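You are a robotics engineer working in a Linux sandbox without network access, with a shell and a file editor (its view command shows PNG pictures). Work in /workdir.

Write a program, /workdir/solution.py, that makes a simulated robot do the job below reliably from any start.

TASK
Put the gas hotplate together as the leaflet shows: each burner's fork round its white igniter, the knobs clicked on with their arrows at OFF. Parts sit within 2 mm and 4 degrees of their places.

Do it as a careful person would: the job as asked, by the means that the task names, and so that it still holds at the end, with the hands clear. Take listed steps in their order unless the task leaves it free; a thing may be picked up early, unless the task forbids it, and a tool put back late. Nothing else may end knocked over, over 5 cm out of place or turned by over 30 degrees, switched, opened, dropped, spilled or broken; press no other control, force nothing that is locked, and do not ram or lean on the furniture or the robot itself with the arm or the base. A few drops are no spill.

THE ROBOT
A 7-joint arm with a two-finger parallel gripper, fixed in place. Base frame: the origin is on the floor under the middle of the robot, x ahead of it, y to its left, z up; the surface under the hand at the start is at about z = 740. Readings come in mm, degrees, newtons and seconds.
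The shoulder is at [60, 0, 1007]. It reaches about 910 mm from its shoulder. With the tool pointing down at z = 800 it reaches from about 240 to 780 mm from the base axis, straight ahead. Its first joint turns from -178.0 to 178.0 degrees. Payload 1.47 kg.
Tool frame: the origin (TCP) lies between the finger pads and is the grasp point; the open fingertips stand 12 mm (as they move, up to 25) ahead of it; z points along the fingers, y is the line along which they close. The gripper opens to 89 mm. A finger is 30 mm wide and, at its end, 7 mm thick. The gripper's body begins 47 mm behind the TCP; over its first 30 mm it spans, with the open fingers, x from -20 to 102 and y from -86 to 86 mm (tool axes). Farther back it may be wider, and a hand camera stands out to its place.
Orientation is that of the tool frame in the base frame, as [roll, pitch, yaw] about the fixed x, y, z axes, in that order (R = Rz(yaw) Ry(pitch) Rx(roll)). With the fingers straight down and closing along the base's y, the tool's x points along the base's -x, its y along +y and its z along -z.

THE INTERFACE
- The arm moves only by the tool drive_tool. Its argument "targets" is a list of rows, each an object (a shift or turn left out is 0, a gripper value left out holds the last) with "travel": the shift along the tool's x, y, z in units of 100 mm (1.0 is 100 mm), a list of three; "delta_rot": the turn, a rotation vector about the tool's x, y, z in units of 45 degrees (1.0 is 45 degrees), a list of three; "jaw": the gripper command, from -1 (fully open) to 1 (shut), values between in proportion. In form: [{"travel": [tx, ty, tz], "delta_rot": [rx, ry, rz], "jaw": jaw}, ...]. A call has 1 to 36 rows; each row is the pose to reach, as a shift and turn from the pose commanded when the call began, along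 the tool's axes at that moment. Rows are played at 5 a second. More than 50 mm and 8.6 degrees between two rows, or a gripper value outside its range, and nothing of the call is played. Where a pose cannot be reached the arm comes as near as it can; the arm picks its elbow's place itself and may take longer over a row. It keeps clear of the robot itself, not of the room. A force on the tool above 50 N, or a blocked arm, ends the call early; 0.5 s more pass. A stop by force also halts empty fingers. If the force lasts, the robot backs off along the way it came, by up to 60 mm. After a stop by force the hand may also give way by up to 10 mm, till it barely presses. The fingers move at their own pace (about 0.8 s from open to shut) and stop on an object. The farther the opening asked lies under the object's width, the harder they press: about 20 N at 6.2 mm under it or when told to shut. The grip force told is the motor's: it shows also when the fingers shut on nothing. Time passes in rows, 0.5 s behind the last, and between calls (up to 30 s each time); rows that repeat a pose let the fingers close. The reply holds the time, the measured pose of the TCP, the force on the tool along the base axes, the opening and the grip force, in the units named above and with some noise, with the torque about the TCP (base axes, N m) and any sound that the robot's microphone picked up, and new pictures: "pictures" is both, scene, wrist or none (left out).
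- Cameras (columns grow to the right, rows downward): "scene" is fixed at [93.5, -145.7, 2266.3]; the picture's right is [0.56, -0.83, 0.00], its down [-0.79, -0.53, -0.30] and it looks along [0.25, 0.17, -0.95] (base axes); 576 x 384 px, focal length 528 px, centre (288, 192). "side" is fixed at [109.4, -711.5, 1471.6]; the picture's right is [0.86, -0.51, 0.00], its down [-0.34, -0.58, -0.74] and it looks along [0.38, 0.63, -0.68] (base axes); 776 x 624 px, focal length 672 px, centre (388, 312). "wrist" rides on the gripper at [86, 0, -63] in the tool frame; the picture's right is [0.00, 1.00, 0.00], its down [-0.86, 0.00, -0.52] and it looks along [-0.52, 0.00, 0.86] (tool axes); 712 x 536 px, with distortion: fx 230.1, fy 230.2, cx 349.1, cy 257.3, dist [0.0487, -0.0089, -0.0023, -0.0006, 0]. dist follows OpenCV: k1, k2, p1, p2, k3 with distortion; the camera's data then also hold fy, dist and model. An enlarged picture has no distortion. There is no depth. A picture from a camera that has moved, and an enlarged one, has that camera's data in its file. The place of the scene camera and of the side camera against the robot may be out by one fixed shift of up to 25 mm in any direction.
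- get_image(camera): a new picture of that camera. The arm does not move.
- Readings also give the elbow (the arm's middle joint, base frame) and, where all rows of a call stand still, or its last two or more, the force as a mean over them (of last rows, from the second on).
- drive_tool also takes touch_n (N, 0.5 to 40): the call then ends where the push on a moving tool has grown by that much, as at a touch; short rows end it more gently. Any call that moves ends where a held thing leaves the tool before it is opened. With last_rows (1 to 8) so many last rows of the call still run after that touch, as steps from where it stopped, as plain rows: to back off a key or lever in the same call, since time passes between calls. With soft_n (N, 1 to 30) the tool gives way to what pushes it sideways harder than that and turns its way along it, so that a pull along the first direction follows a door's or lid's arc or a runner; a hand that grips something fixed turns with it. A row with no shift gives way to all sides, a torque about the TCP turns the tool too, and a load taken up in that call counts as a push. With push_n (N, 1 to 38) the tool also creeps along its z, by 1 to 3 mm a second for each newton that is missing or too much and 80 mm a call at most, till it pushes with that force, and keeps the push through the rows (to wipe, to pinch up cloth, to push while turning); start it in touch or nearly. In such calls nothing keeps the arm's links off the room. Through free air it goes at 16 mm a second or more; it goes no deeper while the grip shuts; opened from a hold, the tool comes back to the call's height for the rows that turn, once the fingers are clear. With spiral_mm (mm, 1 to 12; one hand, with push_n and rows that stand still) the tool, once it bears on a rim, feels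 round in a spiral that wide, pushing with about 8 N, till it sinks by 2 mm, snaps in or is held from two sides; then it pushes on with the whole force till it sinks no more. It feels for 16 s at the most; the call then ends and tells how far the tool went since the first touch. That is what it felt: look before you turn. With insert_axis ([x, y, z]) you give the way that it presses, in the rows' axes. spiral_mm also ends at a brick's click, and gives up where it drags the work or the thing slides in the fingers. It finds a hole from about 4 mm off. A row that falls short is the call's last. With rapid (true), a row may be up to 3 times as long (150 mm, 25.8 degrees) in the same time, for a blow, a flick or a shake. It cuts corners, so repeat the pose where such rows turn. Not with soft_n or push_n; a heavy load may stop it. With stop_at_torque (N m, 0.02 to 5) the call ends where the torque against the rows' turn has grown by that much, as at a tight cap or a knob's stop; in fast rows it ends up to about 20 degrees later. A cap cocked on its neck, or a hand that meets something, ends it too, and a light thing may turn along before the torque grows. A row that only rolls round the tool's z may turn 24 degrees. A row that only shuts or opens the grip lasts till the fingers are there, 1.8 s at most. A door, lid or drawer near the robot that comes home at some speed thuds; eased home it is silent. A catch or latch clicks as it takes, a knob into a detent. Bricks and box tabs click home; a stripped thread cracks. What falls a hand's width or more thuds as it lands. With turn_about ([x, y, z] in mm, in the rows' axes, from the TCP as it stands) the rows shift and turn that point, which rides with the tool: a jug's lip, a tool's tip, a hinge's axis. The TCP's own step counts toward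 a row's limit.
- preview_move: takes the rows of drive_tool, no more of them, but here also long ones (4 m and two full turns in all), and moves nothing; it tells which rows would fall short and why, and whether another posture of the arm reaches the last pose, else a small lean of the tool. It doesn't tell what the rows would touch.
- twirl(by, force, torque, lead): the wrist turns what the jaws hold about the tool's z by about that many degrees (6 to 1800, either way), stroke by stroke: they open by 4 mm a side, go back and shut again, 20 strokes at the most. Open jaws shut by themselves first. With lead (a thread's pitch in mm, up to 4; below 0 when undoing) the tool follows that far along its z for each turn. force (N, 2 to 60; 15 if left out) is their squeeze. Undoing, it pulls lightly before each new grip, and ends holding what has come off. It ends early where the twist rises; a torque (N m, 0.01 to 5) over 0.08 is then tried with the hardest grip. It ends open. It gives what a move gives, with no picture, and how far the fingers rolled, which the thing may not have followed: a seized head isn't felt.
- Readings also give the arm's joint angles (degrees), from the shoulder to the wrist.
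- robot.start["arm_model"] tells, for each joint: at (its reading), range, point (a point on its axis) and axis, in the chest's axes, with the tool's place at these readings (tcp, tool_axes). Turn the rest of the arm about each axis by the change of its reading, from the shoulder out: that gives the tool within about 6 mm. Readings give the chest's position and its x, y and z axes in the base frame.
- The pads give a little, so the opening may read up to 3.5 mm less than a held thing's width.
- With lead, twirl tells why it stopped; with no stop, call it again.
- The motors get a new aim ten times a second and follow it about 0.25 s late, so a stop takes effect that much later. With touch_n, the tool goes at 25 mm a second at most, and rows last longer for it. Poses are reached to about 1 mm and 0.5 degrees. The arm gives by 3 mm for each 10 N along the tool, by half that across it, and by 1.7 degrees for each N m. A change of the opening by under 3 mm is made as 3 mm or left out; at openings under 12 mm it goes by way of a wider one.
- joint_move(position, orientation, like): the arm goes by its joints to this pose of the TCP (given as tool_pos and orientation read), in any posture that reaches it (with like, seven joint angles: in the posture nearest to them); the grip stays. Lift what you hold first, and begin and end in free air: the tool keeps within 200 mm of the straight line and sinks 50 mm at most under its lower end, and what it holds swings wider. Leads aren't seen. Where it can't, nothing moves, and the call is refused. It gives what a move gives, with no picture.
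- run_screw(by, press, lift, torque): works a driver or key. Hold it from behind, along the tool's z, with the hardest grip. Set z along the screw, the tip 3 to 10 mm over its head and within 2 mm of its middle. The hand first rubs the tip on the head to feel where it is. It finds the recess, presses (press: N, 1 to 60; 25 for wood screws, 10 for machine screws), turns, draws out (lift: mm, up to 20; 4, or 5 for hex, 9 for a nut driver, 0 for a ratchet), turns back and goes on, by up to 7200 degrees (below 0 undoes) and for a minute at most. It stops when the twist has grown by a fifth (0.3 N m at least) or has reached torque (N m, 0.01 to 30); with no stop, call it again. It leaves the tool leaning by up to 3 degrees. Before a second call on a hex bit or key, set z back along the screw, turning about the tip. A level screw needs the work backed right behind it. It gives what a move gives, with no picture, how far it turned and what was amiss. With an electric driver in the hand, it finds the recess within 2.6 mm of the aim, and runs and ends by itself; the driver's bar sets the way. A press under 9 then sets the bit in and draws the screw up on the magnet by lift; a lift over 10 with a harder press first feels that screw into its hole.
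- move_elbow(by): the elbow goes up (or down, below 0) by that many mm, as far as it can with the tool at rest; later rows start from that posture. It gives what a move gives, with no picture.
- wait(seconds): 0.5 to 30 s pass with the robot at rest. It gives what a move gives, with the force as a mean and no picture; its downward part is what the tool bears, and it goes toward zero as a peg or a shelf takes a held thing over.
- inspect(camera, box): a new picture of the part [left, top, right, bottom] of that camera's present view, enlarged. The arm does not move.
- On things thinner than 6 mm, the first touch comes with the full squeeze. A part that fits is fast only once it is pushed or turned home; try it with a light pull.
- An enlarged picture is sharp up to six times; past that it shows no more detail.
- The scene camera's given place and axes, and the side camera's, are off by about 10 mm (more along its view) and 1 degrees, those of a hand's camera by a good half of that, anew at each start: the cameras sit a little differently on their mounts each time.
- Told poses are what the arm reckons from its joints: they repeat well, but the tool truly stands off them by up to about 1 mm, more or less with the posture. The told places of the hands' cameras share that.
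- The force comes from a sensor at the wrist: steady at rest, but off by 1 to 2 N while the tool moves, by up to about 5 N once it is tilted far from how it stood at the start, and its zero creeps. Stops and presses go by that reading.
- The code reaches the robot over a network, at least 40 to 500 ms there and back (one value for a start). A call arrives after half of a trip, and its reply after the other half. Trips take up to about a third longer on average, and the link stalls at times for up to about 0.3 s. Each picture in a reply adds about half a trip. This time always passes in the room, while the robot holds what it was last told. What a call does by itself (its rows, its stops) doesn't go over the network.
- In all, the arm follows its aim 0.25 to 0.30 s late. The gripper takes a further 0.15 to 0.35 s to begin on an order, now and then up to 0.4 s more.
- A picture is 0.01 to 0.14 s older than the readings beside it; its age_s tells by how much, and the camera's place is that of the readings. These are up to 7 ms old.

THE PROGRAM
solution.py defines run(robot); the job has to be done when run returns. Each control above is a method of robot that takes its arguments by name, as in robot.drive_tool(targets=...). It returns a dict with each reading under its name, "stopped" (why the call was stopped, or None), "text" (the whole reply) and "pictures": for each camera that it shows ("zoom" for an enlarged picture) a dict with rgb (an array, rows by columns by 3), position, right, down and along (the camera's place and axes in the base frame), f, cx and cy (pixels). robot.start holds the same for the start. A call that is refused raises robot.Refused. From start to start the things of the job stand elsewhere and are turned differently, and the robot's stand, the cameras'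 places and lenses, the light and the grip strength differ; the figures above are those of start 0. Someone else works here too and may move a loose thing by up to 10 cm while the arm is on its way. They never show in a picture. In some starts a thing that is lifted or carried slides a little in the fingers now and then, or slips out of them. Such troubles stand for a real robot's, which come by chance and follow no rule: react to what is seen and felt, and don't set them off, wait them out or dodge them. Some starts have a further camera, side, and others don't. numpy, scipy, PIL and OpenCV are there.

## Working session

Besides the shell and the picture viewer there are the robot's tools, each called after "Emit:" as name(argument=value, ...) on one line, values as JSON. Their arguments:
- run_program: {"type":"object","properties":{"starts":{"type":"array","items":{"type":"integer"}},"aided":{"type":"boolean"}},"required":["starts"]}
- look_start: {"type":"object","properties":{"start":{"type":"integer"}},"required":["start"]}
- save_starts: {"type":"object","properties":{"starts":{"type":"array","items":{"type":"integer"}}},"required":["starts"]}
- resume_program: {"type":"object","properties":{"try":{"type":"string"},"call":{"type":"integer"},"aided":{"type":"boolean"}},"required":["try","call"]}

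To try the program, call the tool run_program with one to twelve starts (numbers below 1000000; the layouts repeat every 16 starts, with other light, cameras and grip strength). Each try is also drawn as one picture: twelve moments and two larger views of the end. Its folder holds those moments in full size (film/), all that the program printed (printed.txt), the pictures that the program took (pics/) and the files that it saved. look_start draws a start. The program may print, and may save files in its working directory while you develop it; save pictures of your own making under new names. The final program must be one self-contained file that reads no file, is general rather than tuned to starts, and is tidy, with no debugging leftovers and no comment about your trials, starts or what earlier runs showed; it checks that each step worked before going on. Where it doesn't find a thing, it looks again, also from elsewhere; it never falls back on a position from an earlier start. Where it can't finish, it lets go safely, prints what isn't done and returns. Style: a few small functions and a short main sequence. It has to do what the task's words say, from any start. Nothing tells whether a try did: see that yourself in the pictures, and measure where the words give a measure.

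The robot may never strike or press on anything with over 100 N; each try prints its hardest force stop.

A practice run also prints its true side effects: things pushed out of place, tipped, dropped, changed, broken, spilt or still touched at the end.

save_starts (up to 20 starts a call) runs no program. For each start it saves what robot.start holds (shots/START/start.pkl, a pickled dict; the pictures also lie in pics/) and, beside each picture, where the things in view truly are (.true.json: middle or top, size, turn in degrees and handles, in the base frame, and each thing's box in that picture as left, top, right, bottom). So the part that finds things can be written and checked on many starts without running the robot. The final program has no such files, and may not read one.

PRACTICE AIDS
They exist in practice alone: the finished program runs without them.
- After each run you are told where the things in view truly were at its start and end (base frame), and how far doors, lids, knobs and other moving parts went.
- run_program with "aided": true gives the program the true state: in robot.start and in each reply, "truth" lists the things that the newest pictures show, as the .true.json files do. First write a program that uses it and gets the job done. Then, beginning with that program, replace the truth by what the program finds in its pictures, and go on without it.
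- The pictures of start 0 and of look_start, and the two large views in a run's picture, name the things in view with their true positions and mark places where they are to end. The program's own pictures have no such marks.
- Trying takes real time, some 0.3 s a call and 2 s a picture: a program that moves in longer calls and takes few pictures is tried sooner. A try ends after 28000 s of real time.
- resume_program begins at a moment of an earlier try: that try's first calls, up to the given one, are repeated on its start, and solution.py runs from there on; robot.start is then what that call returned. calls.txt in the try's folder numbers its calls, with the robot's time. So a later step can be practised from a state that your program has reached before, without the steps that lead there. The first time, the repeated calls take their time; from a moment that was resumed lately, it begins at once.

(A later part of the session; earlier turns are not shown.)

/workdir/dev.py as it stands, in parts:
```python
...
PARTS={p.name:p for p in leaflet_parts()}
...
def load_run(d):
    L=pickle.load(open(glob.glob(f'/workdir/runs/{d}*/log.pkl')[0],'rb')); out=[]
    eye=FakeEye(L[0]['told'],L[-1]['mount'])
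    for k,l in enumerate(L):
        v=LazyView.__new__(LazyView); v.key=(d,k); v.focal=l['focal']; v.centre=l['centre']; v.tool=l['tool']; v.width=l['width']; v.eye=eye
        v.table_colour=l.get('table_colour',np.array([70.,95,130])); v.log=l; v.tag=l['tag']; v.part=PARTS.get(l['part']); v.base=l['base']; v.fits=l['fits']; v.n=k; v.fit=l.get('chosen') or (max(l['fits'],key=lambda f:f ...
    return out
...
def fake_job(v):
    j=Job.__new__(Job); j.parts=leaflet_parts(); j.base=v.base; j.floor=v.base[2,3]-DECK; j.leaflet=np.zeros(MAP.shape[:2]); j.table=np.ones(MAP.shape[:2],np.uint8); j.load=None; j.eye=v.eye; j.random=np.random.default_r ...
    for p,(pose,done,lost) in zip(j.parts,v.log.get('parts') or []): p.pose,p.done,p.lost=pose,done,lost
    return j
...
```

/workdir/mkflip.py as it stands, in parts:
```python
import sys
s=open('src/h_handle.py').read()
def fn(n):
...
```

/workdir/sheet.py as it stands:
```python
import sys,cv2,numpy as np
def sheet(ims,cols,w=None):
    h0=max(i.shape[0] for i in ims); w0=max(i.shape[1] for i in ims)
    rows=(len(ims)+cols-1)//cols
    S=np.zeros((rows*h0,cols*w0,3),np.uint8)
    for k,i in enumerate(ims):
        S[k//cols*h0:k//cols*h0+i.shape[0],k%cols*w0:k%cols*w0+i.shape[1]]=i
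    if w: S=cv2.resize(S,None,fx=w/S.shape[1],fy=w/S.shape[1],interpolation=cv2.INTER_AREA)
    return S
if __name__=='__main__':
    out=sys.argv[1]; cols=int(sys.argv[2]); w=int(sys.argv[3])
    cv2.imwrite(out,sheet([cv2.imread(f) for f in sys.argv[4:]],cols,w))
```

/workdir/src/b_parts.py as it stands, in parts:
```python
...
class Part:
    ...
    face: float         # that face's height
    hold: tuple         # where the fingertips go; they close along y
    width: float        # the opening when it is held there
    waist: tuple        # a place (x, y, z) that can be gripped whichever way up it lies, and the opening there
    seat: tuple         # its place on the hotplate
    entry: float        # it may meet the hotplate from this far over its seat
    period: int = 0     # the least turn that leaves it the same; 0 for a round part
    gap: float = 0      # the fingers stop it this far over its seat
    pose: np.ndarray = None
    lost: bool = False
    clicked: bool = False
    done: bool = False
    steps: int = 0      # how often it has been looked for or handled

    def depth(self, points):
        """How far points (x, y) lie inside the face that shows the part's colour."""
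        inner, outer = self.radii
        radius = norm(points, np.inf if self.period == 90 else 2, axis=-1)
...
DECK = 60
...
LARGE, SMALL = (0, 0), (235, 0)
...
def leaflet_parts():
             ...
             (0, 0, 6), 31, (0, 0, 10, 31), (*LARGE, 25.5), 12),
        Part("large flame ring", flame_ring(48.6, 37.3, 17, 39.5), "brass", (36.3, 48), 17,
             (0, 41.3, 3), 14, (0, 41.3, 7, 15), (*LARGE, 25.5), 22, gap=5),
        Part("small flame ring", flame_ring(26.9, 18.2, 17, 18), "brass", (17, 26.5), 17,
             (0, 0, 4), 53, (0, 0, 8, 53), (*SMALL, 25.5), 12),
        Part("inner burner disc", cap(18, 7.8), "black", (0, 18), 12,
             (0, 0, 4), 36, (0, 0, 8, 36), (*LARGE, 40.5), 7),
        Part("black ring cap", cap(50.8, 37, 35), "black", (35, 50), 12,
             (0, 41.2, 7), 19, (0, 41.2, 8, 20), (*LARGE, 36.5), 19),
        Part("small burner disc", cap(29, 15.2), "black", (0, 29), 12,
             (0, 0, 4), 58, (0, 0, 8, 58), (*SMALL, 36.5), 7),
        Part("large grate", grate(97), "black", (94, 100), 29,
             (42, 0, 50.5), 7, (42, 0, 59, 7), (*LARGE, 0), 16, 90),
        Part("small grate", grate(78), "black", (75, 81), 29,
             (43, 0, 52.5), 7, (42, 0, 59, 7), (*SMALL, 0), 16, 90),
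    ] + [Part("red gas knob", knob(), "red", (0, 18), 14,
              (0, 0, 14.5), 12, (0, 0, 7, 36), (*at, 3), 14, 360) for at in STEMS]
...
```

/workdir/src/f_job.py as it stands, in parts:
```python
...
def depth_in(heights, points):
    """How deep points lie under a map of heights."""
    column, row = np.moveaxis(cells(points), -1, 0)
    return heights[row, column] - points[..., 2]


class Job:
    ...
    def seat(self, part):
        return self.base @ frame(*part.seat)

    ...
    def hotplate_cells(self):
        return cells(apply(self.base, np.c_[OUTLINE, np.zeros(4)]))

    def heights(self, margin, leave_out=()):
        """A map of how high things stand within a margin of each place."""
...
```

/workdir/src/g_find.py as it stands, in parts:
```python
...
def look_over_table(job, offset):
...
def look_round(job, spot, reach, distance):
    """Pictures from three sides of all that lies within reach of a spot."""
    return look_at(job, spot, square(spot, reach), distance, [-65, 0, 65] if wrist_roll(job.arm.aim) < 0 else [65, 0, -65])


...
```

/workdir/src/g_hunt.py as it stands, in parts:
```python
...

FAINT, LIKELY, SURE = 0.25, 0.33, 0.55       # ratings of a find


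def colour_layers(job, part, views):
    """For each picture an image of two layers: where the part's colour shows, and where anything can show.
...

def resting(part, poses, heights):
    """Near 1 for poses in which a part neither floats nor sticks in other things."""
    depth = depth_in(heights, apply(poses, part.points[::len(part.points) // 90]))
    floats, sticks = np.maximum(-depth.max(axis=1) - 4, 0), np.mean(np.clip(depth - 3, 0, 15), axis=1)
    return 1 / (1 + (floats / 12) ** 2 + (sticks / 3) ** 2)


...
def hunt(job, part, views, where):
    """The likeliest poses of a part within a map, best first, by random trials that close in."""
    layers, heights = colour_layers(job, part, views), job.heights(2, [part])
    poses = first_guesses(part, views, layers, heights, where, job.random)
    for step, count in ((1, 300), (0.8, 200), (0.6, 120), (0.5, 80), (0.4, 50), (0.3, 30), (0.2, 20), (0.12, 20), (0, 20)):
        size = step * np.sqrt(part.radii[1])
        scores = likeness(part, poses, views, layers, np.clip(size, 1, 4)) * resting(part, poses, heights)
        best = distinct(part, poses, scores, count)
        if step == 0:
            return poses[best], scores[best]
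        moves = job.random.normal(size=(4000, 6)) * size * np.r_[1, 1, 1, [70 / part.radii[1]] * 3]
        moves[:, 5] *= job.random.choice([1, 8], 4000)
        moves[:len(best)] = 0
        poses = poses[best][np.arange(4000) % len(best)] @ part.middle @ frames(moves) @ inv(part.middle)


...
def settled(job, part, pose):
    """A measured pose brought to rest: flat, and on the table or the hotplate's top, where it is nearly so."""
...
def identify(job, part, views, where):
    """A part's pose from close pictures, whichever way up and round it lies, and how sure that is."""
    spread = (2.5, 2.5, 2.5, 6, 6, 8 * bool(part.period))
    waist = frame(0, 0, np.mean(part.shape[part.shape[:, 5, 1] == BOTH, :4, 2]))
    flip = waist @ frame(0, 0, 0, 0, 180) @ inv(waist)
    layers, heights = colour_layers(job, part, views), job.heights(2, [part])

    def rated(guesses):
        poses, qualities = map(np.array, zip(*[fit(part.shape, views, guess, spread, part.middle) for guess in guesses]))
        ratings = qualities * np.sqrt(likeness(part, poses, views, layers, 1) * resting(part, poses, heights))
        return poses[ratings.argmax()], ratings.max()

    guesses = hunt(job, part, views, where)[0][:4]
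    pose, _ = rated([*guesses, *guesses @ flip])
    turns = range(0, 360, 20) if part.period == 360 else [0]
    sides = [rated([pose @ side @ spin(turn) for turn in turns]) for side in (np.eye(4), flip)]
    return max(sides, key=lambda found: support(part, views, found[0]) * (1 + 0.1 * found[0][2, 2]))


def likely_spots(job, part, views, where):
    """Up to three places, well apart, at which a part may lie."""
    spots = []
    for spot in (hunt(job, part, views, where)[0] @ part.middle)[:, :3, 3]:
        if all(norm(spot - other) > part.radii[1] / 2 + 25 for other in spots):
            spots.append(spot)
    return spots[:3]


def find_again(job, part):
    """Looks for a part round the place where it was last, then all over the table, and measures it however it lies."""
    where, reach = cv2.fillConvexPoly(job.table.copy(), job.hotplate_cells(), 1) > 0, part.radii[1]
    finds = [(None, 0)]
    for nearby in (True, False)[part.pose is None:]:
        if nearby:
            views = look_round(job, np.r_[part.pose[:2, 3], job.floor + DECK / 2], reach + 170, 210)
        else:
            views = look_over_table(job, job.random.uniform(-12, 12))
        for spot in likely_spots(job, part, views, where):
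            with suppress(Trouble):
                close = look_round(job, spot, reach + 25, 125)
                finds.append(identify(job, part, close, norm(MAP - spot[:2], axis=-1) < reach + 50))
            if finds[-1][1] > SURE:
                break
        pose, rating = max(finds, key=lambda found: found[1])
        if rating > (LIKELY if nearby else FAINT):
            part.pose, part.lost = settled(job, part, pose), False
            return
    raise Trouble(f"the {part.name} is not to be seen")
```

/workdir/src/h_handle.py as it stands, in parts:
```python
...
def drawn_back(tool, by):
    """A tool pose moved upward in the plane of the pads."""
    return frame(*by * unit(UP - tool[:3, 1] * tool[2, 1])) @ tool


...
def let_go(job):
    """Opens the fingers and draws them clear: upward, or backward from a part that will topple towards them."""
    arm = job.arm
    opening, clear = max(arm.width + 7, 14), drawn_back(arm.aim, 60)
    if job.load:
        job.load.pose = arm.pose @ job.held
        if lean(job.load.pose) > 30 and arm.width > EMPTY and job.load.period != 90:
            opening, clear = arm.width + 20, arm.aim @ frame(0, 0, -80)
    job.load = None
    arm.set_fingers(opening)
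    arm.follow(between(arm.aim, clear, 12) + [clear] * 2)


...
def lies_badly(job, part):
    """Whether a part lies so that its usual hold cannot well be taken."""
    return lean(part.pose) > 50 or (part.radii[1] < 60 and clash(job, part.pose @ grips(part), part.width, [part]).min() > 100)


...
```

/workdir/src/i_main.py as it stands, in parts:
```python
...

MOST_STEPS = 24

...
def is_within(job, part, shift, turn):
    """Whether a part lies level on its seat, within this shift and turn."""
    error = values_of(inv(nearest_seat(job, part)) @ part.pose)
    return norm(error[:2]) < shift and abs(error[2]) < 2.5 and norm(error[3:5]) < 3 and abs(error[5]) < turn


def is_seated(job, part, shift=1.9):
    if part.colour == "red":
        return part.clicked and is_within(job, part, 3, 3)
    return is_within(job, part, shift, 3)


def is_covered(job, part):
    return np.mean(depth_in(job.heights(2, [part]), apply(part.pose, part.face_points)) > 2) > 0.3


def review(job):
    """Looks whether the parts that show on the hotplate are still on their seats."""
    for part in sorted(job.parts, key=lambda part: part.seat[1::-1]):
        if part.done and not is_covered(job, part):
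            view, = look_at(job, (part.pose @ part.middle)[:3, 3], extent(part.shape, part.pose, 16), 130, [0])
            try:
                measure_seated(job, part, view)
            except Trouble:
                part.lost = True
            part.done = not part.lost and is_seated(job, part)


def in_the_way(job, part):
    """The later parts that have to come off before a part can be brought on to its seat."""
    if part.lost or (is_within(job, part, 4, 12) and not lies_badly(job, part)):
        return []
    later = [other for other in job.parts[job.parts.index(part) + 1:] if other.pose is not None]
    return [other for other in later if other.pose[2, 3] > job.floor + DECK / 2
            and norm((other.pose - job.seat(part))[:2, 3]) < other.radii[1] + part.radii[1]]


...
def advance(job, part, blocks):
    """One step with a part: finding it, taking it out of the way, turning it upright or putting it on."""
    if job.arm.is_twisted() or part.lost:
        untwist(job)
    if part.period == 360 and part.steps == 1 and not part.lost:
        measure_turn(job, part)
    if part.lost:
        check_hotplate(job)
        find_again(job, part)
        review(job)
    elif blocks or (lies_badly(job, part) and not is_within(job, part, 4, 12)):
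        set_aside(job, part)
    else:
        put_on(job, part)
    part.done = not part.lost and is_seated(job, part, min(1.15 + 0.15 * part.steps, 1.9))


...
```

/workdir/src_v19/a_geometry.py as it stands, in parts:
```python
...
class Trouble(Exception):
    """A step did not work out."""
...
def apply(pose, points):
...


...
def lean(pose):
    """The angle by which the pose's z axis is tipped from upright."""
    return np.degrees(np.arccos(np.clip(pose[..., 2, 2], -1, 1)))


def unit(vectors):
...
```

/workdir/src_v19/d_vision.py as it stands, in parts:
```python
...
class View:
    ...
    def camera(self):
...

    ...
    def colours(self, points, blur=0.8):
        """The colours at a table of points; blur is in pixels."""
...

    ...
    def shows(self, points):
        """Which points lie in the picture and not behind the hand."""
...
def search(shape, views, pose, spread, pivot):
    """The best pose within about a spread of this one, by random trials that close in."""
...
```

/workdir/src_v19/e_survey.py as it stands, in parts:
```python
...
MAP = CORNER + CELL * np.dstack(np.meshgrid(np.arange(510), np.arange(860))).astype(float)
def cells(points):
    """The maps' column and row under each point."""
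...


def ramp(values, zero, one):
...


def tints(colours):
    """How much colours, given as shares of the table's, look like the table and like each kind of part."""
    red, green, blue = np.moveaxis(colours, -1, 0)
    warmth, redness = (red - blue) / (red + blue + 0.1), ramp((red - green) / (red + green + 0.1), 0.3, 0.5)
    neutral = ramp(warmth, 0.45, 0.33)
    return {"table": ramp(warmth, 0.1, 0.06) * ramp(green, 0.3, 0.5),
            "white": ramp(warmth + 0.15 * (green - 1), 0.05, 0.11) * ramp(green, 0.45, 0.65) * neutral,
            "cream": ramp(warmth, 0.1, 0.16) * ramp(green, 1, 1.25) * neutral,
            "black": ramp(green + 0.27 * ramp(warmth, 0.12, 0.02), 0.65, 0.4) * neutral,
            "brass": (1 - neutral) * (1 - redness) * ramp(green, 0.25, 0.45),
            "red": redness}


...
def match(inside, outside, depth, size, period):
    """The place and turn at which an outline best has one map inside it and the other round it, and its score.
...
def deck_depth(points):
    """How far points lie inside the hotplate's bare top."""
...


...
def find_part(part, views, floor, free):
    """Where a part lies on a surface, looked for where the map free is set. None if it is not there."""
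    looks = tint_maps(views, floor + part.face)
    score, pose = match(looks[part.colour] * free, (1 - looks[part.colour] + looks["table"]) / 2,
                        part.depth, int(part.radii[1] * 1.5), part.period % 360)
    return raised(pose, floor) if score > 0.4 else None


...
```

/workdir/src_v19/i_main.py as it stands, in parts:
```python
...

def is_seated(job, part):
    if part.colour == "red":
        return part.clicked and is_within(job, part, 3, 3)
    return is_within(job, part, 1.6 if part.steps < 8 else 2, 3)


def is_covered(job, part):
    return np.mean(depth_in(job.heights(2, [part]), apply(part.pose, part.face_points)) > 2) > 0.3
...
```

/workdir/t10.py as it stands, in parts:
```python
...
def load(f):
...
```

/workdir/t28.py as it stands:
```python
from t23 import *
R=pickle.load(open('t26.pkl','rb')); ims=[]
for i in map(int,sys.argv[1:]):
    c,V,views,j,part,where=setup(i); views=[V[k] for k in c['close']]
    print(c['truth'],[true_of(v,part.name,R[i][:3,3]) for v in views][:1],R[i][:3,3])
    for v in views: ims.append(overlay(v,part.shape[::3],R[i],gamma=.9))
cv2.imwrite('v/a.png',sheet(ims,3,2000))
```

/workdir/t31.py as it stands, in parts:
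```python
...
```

View /workdir/v/a.png

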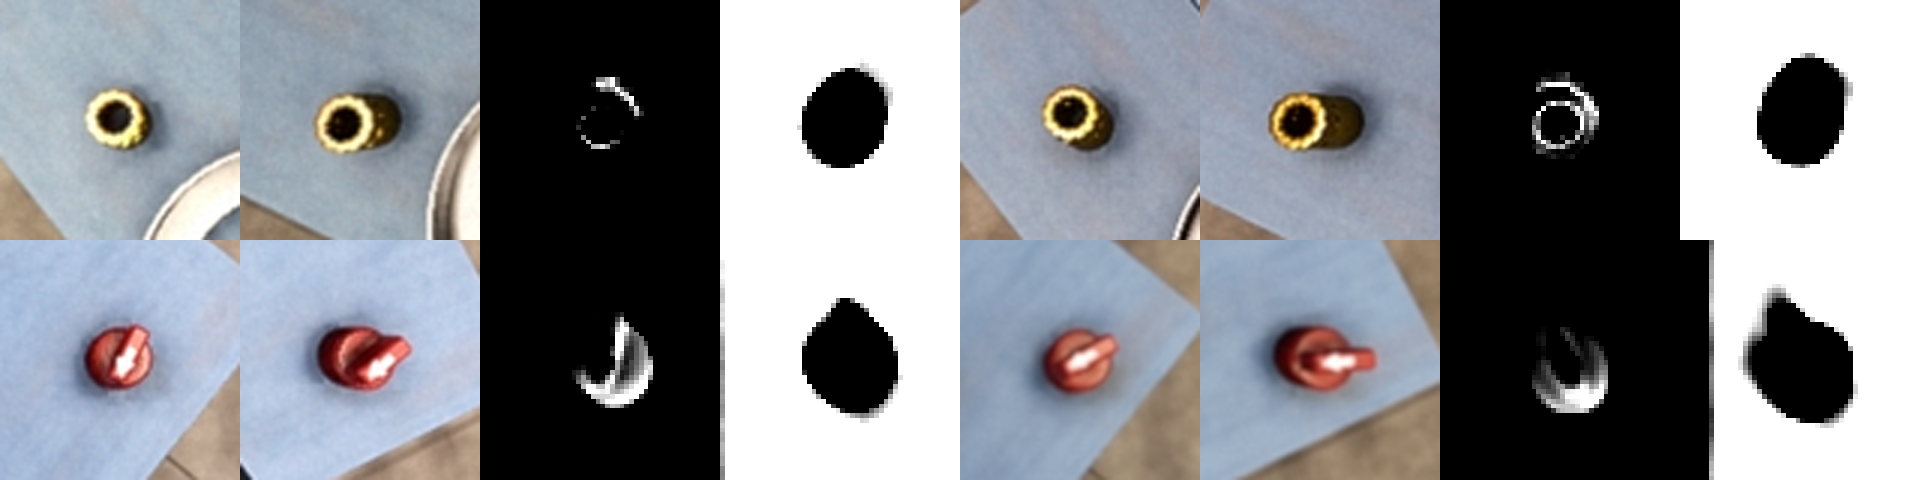

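```bash
cd /workdir && export OMP_NUM_THREADS=1 OPENBLAS_NUM_THREADS=1; cat > t37.py <<'E'
from dev import *
import collections
D=collections.defaultdict(list)
for d in sorted(glob.glob('runs/017_*')+glob.glob('runs/021_*')):
    V=load_run(d[5:]); base=V[-1].base; S_=collections.defaultdict(list)
    deck=np.mgrid[-120:340:5,-194:116:5,0:1].reshape(3,-1).T; deck=apply(base,deck[deck_depth(deck[:,:2])>20])
    for v in V[:5]:
        def take(k,P):
            P=P[v.shows(P)&(unit(P-v.camera[:3,3])[:,2]<-.7)]
            if len(P): S_[k].append(v.colours(P[None],.5)[0]/v.table_colour)
        take('deck',deck)
        for t in v.log['truth'] or []:
            if t['name'] in PARTS and 'grate' not in t['name']:
                p=PARTS[t['name']]; take('crown' if 'crown' in p.name else p.colour,p.face_points+(*t['centre'][:2],740))
    for k,c in S_.items():
        r,g,b=np.vstack(c).T
        D[k].append([np.percentile(x,(15,50,85)) for x in((r-b)/(r+b+.1),(g-b)/(g+b+.1),(r-2*g+b)/(r+g+.1),g)])
for k,a in D.items():
    a=np.array(a); print(k)
    for i,n in enumerate(('warm','yellow','red','green')): print('   %-7s'%n,'min',a[:,i].min(0),'med',np.median(a[:,i],0),'max',a[:,i].max(0))
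E
python t37.py
```

```text
deck
   warm    min [0.18 0.19 0.22] med [0.24 0.26 0.27] max [0.29 0.3  0.33]
   yellow  min [0.09 0.11 0.12] med [0.13 0.14 0.15] max [0.15 0.16 0.17]
   red     min [-0.02 -0.01 -0.01] med [0.   0.01 0.02] max [0.03 0.04 0.04]
   green   min [1.4  1.42 1.49] med [1.5  1.61 1.69] max [1.59 1.79 1.99]
white
   warm    min [0.1  0.17 0.22] med [0.15 0.21 0.26] max [0.22 0.27 0.35]
   yellow  min [0.04 0.08 0.11] med [0.07 0.1  0.13] max [0.1  0.13 0.18]
   red     min [-0.01  0.02  0.03] med [0.01 0.03 0.04] max [0.04 0.05 0.08]
   green   min [0.73 1.22 1.47] med [0.9  1.38 1.71] max [1.07 1.55 2.01]
brass
   warm    min [0.38 0.5  0.57] med [0.5  0.58 0.64] max [0.57 0.7  0.78]
   yellow  min [0.24 0.4  0.46] med [0.37 0.47 0.52] max [0.43 0.55 0.66]
   red     min [-0.16 -0.13 -0.1 ] med [-0.11 -0.09 -0.06] max [-0.03 -0.01  0.03]
   green   min [0.46 0.53 0.69] med [0.92 1.18 1.33] max [1.24 1.52 1.7 ]
crown
   warm    min [0.17 0.3  0.34] med [0.38 0.52 0.61] max [0.5  0.59 0.68]
   yellow  min [0.09 0.2  0.24] med [0.26 0.38 0.47] max [0.37 0.45 0.53]
   red     min [-0.12 -0.1  -0.06] med [-0.07 -0.06 -0.04] max [-0.03  0.01  0.03]
   green   min [0.62 0.77 1.04] med [0.94 1.17 1.33] max [1.25 1.6  1.75]
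black
   warm    min [0.07 0.12 0.15] med [0.11 0.16 0.2 ] max [0.18 0.23 0.26]
   yellow  min [-0.01  0.04  0.05] med [0.03 0.06 0.08] max [0.07 0.1  0.12]
   red     min [0.02 0.04 0.05] med [0.04 0.05 0.07] max [0.07 0.08 0.1 ]
   green   min [0.15 0.18 0.23] med [0.22 0.26 0.32] max [0.28 0.31 0.36]
red
   warm    min [0.3  0.54 0.7 ] med [0.36 0.61 0.75] max [0.47 0.7  0.8 ]
   yellow  min [0.02 0.08 0.13] med [0.04 0.11 0.15] max [0.08 0.12 0.18]
   red     min [0.16 0.35 0.61] med [0.24 0.48 0.68] max [0.33 0.59 0.76]
   green   min [0.06 0.21 0.61] med [0.1  0.32 0.81] max [0.15 0.49 1.08]
```

```bash
cd /workdir && export OMP_NUM_THREADS=1 OPENBLAS_NUM_THREADS=1; python - <<'E'
def sub(f,a,b):
    s=open(f).read(); assert s.count(a)==1,(f,a,s.count(a)); open(f,'w').write(s.replace(a,b))
f='src/e_survey.py'
sub(f,'''    warmth, redness = (red - blue) / (red + blue + 0.1), ramp((red - green) / (red + green + 0.1), 0.3, 0.5)
    neutral = ramp(warmth, 0.45, 0.33)
''','''    warmth, yellowness = (red - blue) / (red + blue + 0.1), (green - blue) / (green + blue + 0.1)
    neutral, redness = ramp(warmth, 0.45, 0.33), ramp((red - 2 * green + blue) / (red + green + 0.1), 0.13, 0.25)
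''')
sub(f,'"brass": (1 - neutral) * (1 - redness) * ramp(green, 0.25, 0.45),','"brass": ramp(yellowness, 0.18, 0.27) * (1 - redness) * ramp(green, 0.25, 0.45),')
sub(f,'''    score, pose = match(looks[part.colour] * free, (1 - looks[part.colour] + looks["table"]) / 2,
                        part.depth, int(part.radii[1] * 1.5), part.period % 360)
''','''    inside = np.maximum(looks[part.colour], 0.35 * (1 - looks["table"])) * free
    outside = (1 - looks[part.colour] + looks["table"]) / 2
    score, pose = match(inside, outside, part.depth, int(part.radii[1] * 1.5), part.period % 360)
''')
E
python t31.py 016 017 021 | cut -c6-
```

```text
016_start22 worst 6 large burner body least score 0.65
016_start23 worst 6 small burner body least score 0.74
016_start24 worst 6 red gas knob least score 0.76
016_start26 worst 7 small burner body least score 0.74
017_start100 worst 5 small burner disc least score 0.71
017_start101 worst 6 small burner body least score 0.76
017_start102 worst 7 large burner body least score 0.79
017_start103 worst 10 small burner body least score 0.69
017_start104 worst 5 red gas knob least score 0.60
017_start105 worst 6 inner burner disc least score 0.76
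017_start106 worst 6 small burner disc least score 0.73
017_start107 worst 6 small burner body least score 0.72
017_start108 worst 5 small burner body least score 0.71
017_start109 worst 7 red gas knob least score 0.75
017_start110 worst 9 large burner body least score 0.79
017_start111 worst 7 small burner disc least score 0.75
021_start200 worst 5 small burner body least score 0.70
021_start201 worst 8 inner burner disc least score 0.73
021_start202 worst 7 small burner disc least score 0.69
021_start203 worst 5 red gas knob least score 0.50
021_start204 worst 5 large burner body least score 0.79
021_start205 worst 6 small burner body least score 0.71
021_start206 worst 5 large burner body least score 0.78
021_start207 worst 7 small burner body least score 0.66
021_start208 worst 9 large burner body least score 0.68
021_start209 worst 5 small burner disc least score 0.81
021_start210 worst 5 small burner body least score 0.79
021_start211 worst 8 small burner disc least score 0.71
```

```bash
cd /workdir && export OMP_NUM_THREADS=1 OPENBLAS_NUM_THREADS=1; python - <<'E'
def sub(f,a,b):
    s=open(f).read(); assert s.count(a)==1,(f,a,s.count(a)); open(f,'w').write(s.replace(a,b))
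f='src/g_hunt.py'
sub(f,'FAINT, LIKELY, SURE = 0.25, 0.33, 0.55       # ratings of a find\n\n\n','')
sub(f,'''def resting(part, poses, heights):
    """Near 1 for poses in which a part neither floats nor sticks in other things."""
''','''def resting(part, poses, heights, where):
    """Near 1 for poses within a map in which a part neither floats nor sticks in other things."""
    column, row = cells((poses @ part.middle)[:, :3, 3]).T
''')
sub(f,'return 1 / (1 + (floats / 12) ** 2','return where[row, column] / (1 + (floats / 12) ** 2')
sub(f,'np.clip(size, 1, 4)) * resting(part, poses, heights)','np.clip(size, 1, 4)) * resting(part, poses, heights, where)')
sub(f,'views, layers, 1) * resting(part, poses, heights))','views, layers, 1) * resting(part, poses, heights, where))')
sub(f,'''    guesses = hunt(job, part, views, where)[0][:4]
    pose, _ = rated([*guesses, *guesses @ flip])
''','''    guesses = hunt(job, part, views, where)[0][:4]
    pose, _ = rated([*guesses, *guesses @ flip, guesses[0] if part.pose is None else part.pose])
''')
s=open(f).read()
a=s.index('def find_again(')
s=s[:a]+'''def spots_to_search(job, part, where):
    """Places to look at for a lost part: where it was last, round there, then all over the table.

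    Each comes with the rating that the best find so far must have to end the search."""
    if part.pose is not None:
        spot = (part.pose @ part.middle)[:3, 3]
        spot[2] = min(spot[2], spot[2] - depth_in(job.heights(2, [part]), spot) * -1 + part.face)
        yield spot, 0.55
        with suppress(Trouble):
            views = look_round(job, np.r_[spot[:2], job.floor + DECK / 2], part.radii[1] + 170, 210)
            yield from zip(likely_spots(job, part, views, where), (0.5, 0.5, 0.45))
    for enough in (0.38, 0.31, 0.24):
        views = look_over_table(job, job.random.uniform(-12, 12))
        yield from zip(likely_spots(job, part, views, where), (0.5, 0.5, enough))


def find_again(job, part):
    """Looks for a lost part and measures it, however it lies."""
    where = cv2.erode(cv2.fillConvexPoly(job.table.copy(), job.hotplate_cells(), 1), np.ones((5, 5))) > 0
    finds, reach = [(None, 0)], part.radii[1]
    for spot, enough in spots_to_search(job, part, where):
        near = where & (norm(MAP - spot[:2], axis=-1) < reach + 50)
        if near.any():
            with suppress(Trouble):
                finds.append(identify(job, part, look_round(job, spot, reach + 25, 125), near))
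        pose, rating = max(finds, key=lambda found: found[1])
        if rating > enough:
            part.pose, part.lost = settled(job, part, pose), False
            return
    part.steps += 10        # so long a search is not worth many repeats
    raise Trouble(f"the {part.name} is not to be seen")


'''
s=s.replace('''        spot[2] = min(spot[2], spot[2] - depth_in(job.heights(2, [part]), spot) * -1 + part.face)
''','''        spot[2] += min(depth_in(job.heights(30, [part]), spot) + part.face / 2, 0)
''')
s=s.replace('''def likely_spots(job, part, views, where):
    """Up to three places, well apart, at which a part may lie."""
    spots = []
    for spot in (hunt(job, part, views, where)[0] @ part.middle)[:, :3, 3]:
        if all(norm(spot - other) > part.radii[1] / 2 + 25 for other in spots):
            spots.append(spot)
    return spots[:3]
''','''def likely_spots(job, part, views, where):
    """Three places at which a part may lie, well apart if there are so many."""
    spots = []
    for spot in (hunt(job, part, views, where)[0] @ part.middle)[:, :3, 3]:
        if all(norm(spot - other) > part.radii[1] / 2 + 25 for other in spots):
            spots.append(spot)
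    return (spots * 3)[:3]
''')
open(f,'w').write(s)

f='src/b_parts.py'
sub(f,'''    pose: np.ndarray = None
''','''    release: float = 7  # the fingers open by this much to let it go
    pose: np.ndarray = None
''')
sub(f,'(*LARGE, 36.5), 19),','(*LARGE, 36.5), 19, release=4),')
f='src/h_handle.py'
sub(f,'opening, clear = max(arm.width + 7, 14), drawn_back(arm.aim, 60)','opening, clear = max(arm.width + (job.load.release if job.load else 7), 14), drawn_back(arm.aim, 60)')
f='src/i_main.py'
sub(f,'''def is_seated(job, part, shift=1.9):
    if part.colour == "red":
        return part.clicked and is_within(job, part, 3, 3)
    return is_within(job, part, shift, 3)
''','''def is_seated(job, part):
    """A part is held to less than the allowed 2 mm while it is still easy to better."""
    if part.colour == "red":
        return part.clicked and is_within(job, part, 3, 3)
    grated = any(other.done and other.period == 90 and other.seat[:2] == part.seat[:2] for other in job.parts)
    return is_within(job, part, min(1.15 + 0.15 * part.steps + 0.25 * part.done + grated, 2), 3)
''')
sub(f,'is_seated(job, part, min(1.15 + 0.15 * part.steps, 1.9))','is_seated(job, part)')
sub(f,'''    if part.lost or (is_within(job, part, 4, 12) and not lies_badly(job, part)):
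        return []
    later = [other for other in job.parts[job.parts.index(part) + 1:] if other.pose is not None]
''','''    if part.lost:
        return []
    later = [other for other in job.parts[job.parts.index(part) + 1:] if other.pose is not None]
    if is_within(job, part, 4, 12) and not is_covered(job, part):
        later = [other for other in later if other.period == 90]
''')
sub(f,'MOST_STEPS = 24','MOST_STEPS = 25')
E
cat > t38.py <<'E'
# identify at the last place, for parts on their seats under everything else (views of the false search's review)
from dev import *
V=load_run('021_start200')
for ks in([152,153,154],):
    views=[V[k] for k in ks]; j=fake_job(views[-1]); T={t['name']:t for v in views for t in v.log['truth']}
    for k in (5,7):
        p=j.parts[k]; p.pose=j.seat(p); 
        for q in j.parts[:8]: q.pose=j.seat(q); q.lost=False
        P,r=identify(j,p,views,norm(MAP-p.pose[:2,3],axis=-1)<p.radii[1]+50); print(p.name,P[:3,3],lean(P),r,T.get(p.name))
E
python t38.py; (time python t26.py) 2>&1 | tail -22
```

```text
large flame ring [452.59 131.22 825.77] 0.5569672175659254 0.6273125171944129 {'name': 'large flame ring', 'centre': [452.0, 131.0, 834.0], 'size': [96.0, 96.0, 17.0], 'yaw': -78.0, 'tilt': 0, 'foot_top_z': [825.0, 842.0]}
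inner burner disc [452.97 131.73 839.7 ] 0.5862264499794548 0.7299653203501837 {'name': 'inner burner disc', 'centre': [453.0, 132.0, 847.0], 'size': [36.0, 36.0, 14.0], 'yaw': 120.0, 'tilt': 0, 'foot_top_z': [840.0, 854.0]}
BAD 15 red gas knob tilt 0 | d 4.8 lean 39 yaw -26 r 0.48 |  15s
ok  18 large drip ring tilt 4 | d 1.0 lean 3 yaw 0 r 0.44 |  8s
ok  27 small burner disc tilt 74 | d 0.9 lean 75 yaw 0 r 0.42 |  6s
ok  35 small drip ring tilt 0 | d 1.9 lean 0 yaw 0 r 0.41 |  8s
ok  42 small flame ring tilt 0 | d 2.3 lean 0 yaw 0 r 0.45 |  6s
BAD 76 large grate tilt 0 | d 61.1 lean 0 yaw 1 r 0.85 |  9s
BAD 89 large flame ring tilt 0 | d 3.6 lean 4 yaw 0 r 0.53 |  7s
70 73

real	6m24.690s
user	12m27.390s
sys	0m9.500s
```

```bash
cd /workdir && export OMP_NUM_THREADS=1 OPENBLAS_NUM_THREADS=1; sed -i 's/sheet(ims,3,2000)/sheet(ims,3,1500)/' t28.py; python t28.py 15 89 | cut -c1-400
```

```text
{'name': 'red gas knob', 'centre': [296.0, 179.0, 818.0], 'size': [33.0, 34.0, 27.0], 'yaw': -89.0, 'tilt': 0, 'foot_top_z': [804.0, 831.0]} [{'name': 'red gas knob', 'centre': [296.0, 179.0, 818.0], 'size': [33.0, 34.0, 27.0], 'yaw': -89.0, 'tilt': 0, 'foot_top_z': [804.0, 831.0]}] [294.24 175.52 806.93]
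{'name': 'large flame ring', 'centre': [738.0, 66.0, 748.0], 'size': [96.0, 96.0, 17.0], 'yaw': -93.0, 'tilt': 0, 'foot_top_z': [740.0, 757.0]} [{'name': 'large flame ring', 'centre': [738.0, 66.0, 748.0], 'size': [96.0, 96.0, 17.0], 'yaw': -93.0, 'tilt': 0, 'foot_top_z': [740.0, 757.0]}] [737.72  65.38 735.91]
```

View /workdir/v/a.png

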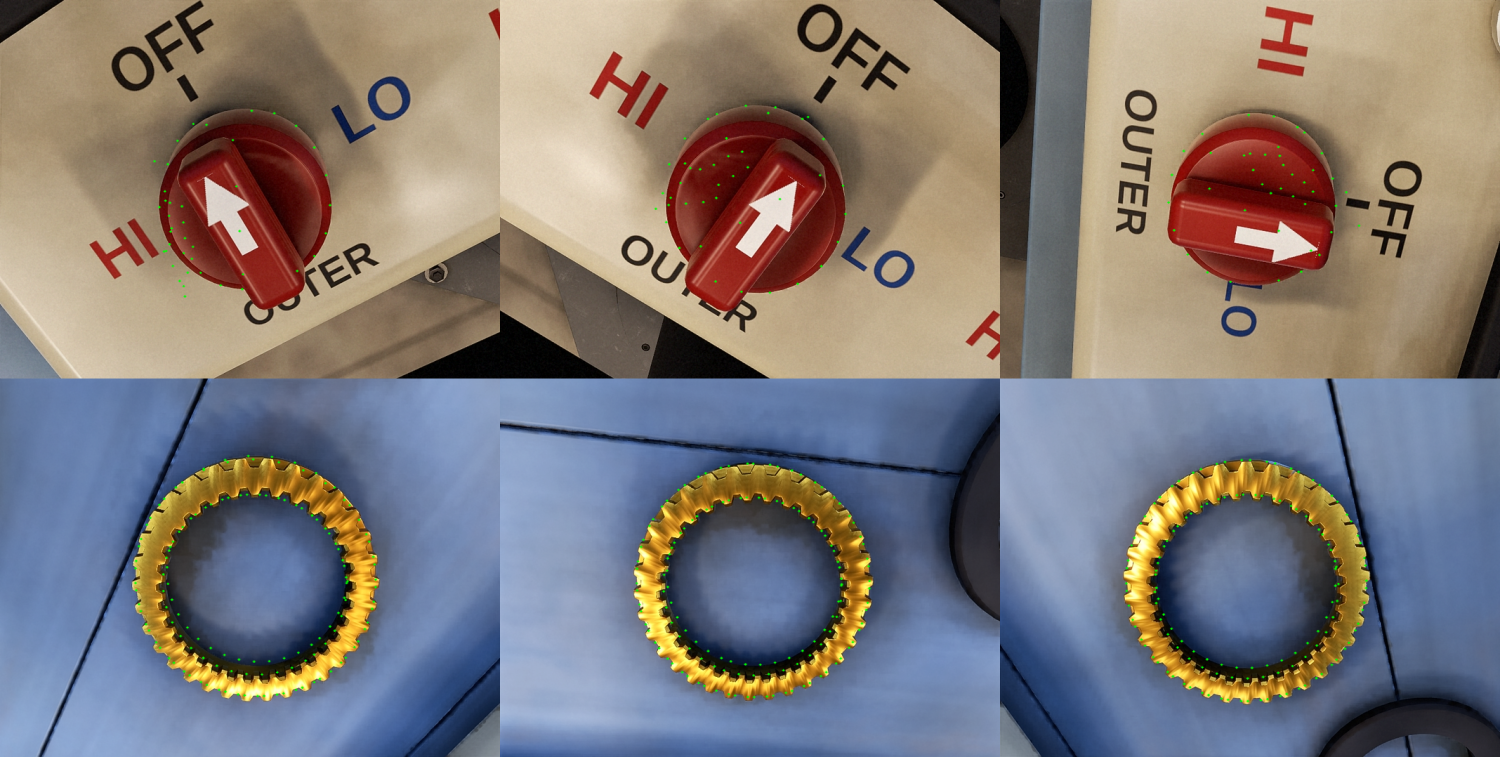

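```bash
cd /workdir; ls; wc -l src/*.py; cat src/g_find.py
```

```text
__pycache__
build.sh
cal1.pkl
cal1b.pkl
cases.pkl
dbg
dev.py
devlib.py
geo.py
lg.sh
m.py
mkcases.py
mkflip.py
pics
rec.sh
refine.py
runs
sheet.py
shots
show.py
solution.py
src
src_v15
src_v17
src_v18
src_v19
start0
t1.py
t10.py
t11.py
t12.py
t13.py
t14.py
t15.py
t16.py
t17.py
t18.py
t19.py
t2.py
t20.py
t21.py
t22.py
t23.py
t24.py
t25.py
t26.out
t26.pkl
t26.py
t26all.pkl
t27.py
t28.py
t29.py
t3.py
t30.err
t30.out
t30.py
t31.py
t32.py
t33.py
t34.py
t35.py
t36.py
t37.py
t38.py
t4.py
t5.py
t6.py
t7.py
t8.py
t9.py
v
   74 src/a_geometry.py
  190 src/b_parts.py
  147 src/c_arm.py
  210 src/d_vision.py
   99 src/e_survey.py
   77 src/f_job.py
  114 src/g_find.py
  185 src/g_hunt.py
  252 src/h_handle.py
  125 src/i_main.py
 1473 total
# ---------------------------------------------------------------- looking

def look_over_table(job, offset):
    side = np.sign(bearing(job.arm.pose)) or 1
    views = []
    for angle in np.radians(np.array([50, 25, 0, -25, -50]) * side + offset):
        travel(job, hand_pose(SHOULDER + (420 * np.cos(angle), 420 * np.sin(angle), 55), 0, 35), WIDEST)
        views.append(job.eye.look())
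    return views


def look_at(job, spot, points, distance, rolls):
    """Pictures of some points from above a spot, one for each roll of the hand."""
    tilts, farther = np.reshape(np.meshgrid(TILTS, (0, 60, 120, 200)), (2, -1))
    poses = np.array([[hand_pose(spot, 0, tilt) @ spin(roll) @ frame(-25, 0, -distance - more) for roll in rolls]
                      for tilt, more in zip(tilts, farther)])
    views = []
    for pose in poses[np.argmin(strain(poses).max(axis=1) + 0.5 * tilts + farther)]:
        travel(job, pose, WIDEST)
        views.append(job.eye.look(points))
    return views


def square(spot, reach):
    return spot + reach * np.array([(x, y, 0) for x in (-1, 1) for y in (-1, 1)])


def look_round(job, spot, reach, distance):
    """Pictures from three sides of all that lies within reach of a spot."""
    return look_at(job, spot, square(spot, reach), distance, [-65, 0, 65] if wrist_roll(job.arm.aim) < 0 else [65, 0, -65])


def measure_hotplate(job, views):
    """Finds the hotplate and calibrates the hand camera on it."""
    base = find_hotplate(views, TABLE + DECK)
    middle, views = apply(base, [np.r_[np.add(LARGE, SMALL) / 2, 0]])[0], []
    for roll, tilt, height in ((0, 32, 160), (-110, 0, 140), (-55, -20, 150), (0, 0, 130), (55, -20, 150), (110, 20, 150)):
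        travel(job, hand_pose(middle + height * UP, roll, tilt))
        views.append(job.eye.look(extent(PLATE_EDGES, base, 15)))
    base, quality = calibrate(job.eye, views, base)
    if quality < 0.7:
        raise Trouble("the hotplate could not be measured")
    job.base, job.floor = base, base[2, 3] - DECK


def check_hotplate(job):
    """Measures the hotplate again by its sockets and stems. If it has been shifted, so has all that sits on it."""
    fittings, views = apply(job.base, np.insert(SOCKETS + STEMS, 2, 0, axis=1)), []
    for (at, _), roll in zip(PLATES, (-60, 60)):
        spot = apply(job.base, [(at[0], -40, 0)])[0]
        travel(job, hand_pose(spot + 170 * UP, roll), WIDEST)
        views += [job.eye.look(square(fitting, 30)) for fitting in fittings if norm(fitting - spot) < 175]
    middle = frame(*np.mean(SOCKETS + STEMS, axis=0))
    base, quality = max((fit(FITTING_EDGES, views, job.base, (size, size, 0, 0, 0, size / 4), middle) for size in (2, 9)),
                        key=lambda found: found[1])
    if quality > 0.3 and norm(apply(base @ inv(job.base), fittings) - fittings, axis=1).max() > 0.9:
        for part in job.parts:
            if part.done:
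                part.pose = base @ inv(job.base) @ part.pose
        job.base = base


def find_parts(job, views):
    """Notes where the loose parts lie on the table, largest first."""
    job.table, job.leaflet = table_and_leaflet(views, job.base)
    free = job.table.copy()
    for part in sorted(job.parts, key=lambda part: -part.radii[1]):
        part.pose = find_part(part, views, job.floor, free)
        part.lost = part.pose is None
        if not part.lost and part.period != 90:
            cv2.circle(free, cells(part.pose[:3, 3]), int(part.radii[1] + 6) // CELL, 0, -1)


def best_fit(part, views, guesses, spreads, pivot=np.eye(4), least=0.33):
    """The pose that the pictures confirm best, of those near the guesses. Earlier spreads are preferred."""
    fits = [(*fit(part.shape, views, guess, spread, pivot), rank) for guess in guesses for rank, spread in enumerate(spreads)]
    pose, quality, _ = max(fits, key=lambda found: found[1] - 0.04 * found[2])
    if quality < least:
        raise Trouble(f"the {part.name} is not where it should be")
    return pose


def measure(job, part, *spreads):
    """Takes a picture of a part that lies about where it is thought to, and notes its true pose."""
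    view = job.eye.look(extent(part.shape, part.pose, 16))
    part.pose = best_fit(part, [view], [part.pose], spreads)


def measure_turn(job, part):
    """Looks at a part from above to see how it is turned."""
    views = look_at(job, part.pose[:3, 3], extent(part.shape, part.pose, 26), 125, [0])
    part.pose = best_fit(part, views, [part.pose @ spin(turn) for turn in range(0, 360, 24)], [(4, 4, 0.3, 0, 0, 10)])


def measure_seated(job, part, view):
    """Notes the true pose of a part that should be on its seat."""
    turn = 2 * bool(part.period)
    part.pose = best_fit(part, [view], [part.pose], [(1.5, 1.5, 1.5, 2, 2, turn), (4, 4, 2.5, 6, 6, 2 * turn)], least=0.42)


def measure_load(job):
    """Notes how the part sits in the fingers; it may have slid or swung in them."""
    part = job.load
    view = job.eye.look(extent(part.shape, job.arm.pose @ job.held, 14))
    turn = 2 if part.period else 0.5
    spreads = (2, 0.7, 1.5, 2, 4, turn), (3, 0.7, 5, 6, 6, turn), (3, 0.7, 3, 2, 16, turn)
    job.held = inv(view.tool) @ best_fit(part, [view], [view.tool @ job.held], spreads, pinch(job))


def pinch(job):
    """Where the pads press on the load, as a pose in its frame."""
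    return inv(job.held) @ frame(0, 0, tip_depth(job.arm.width) - 8)
```

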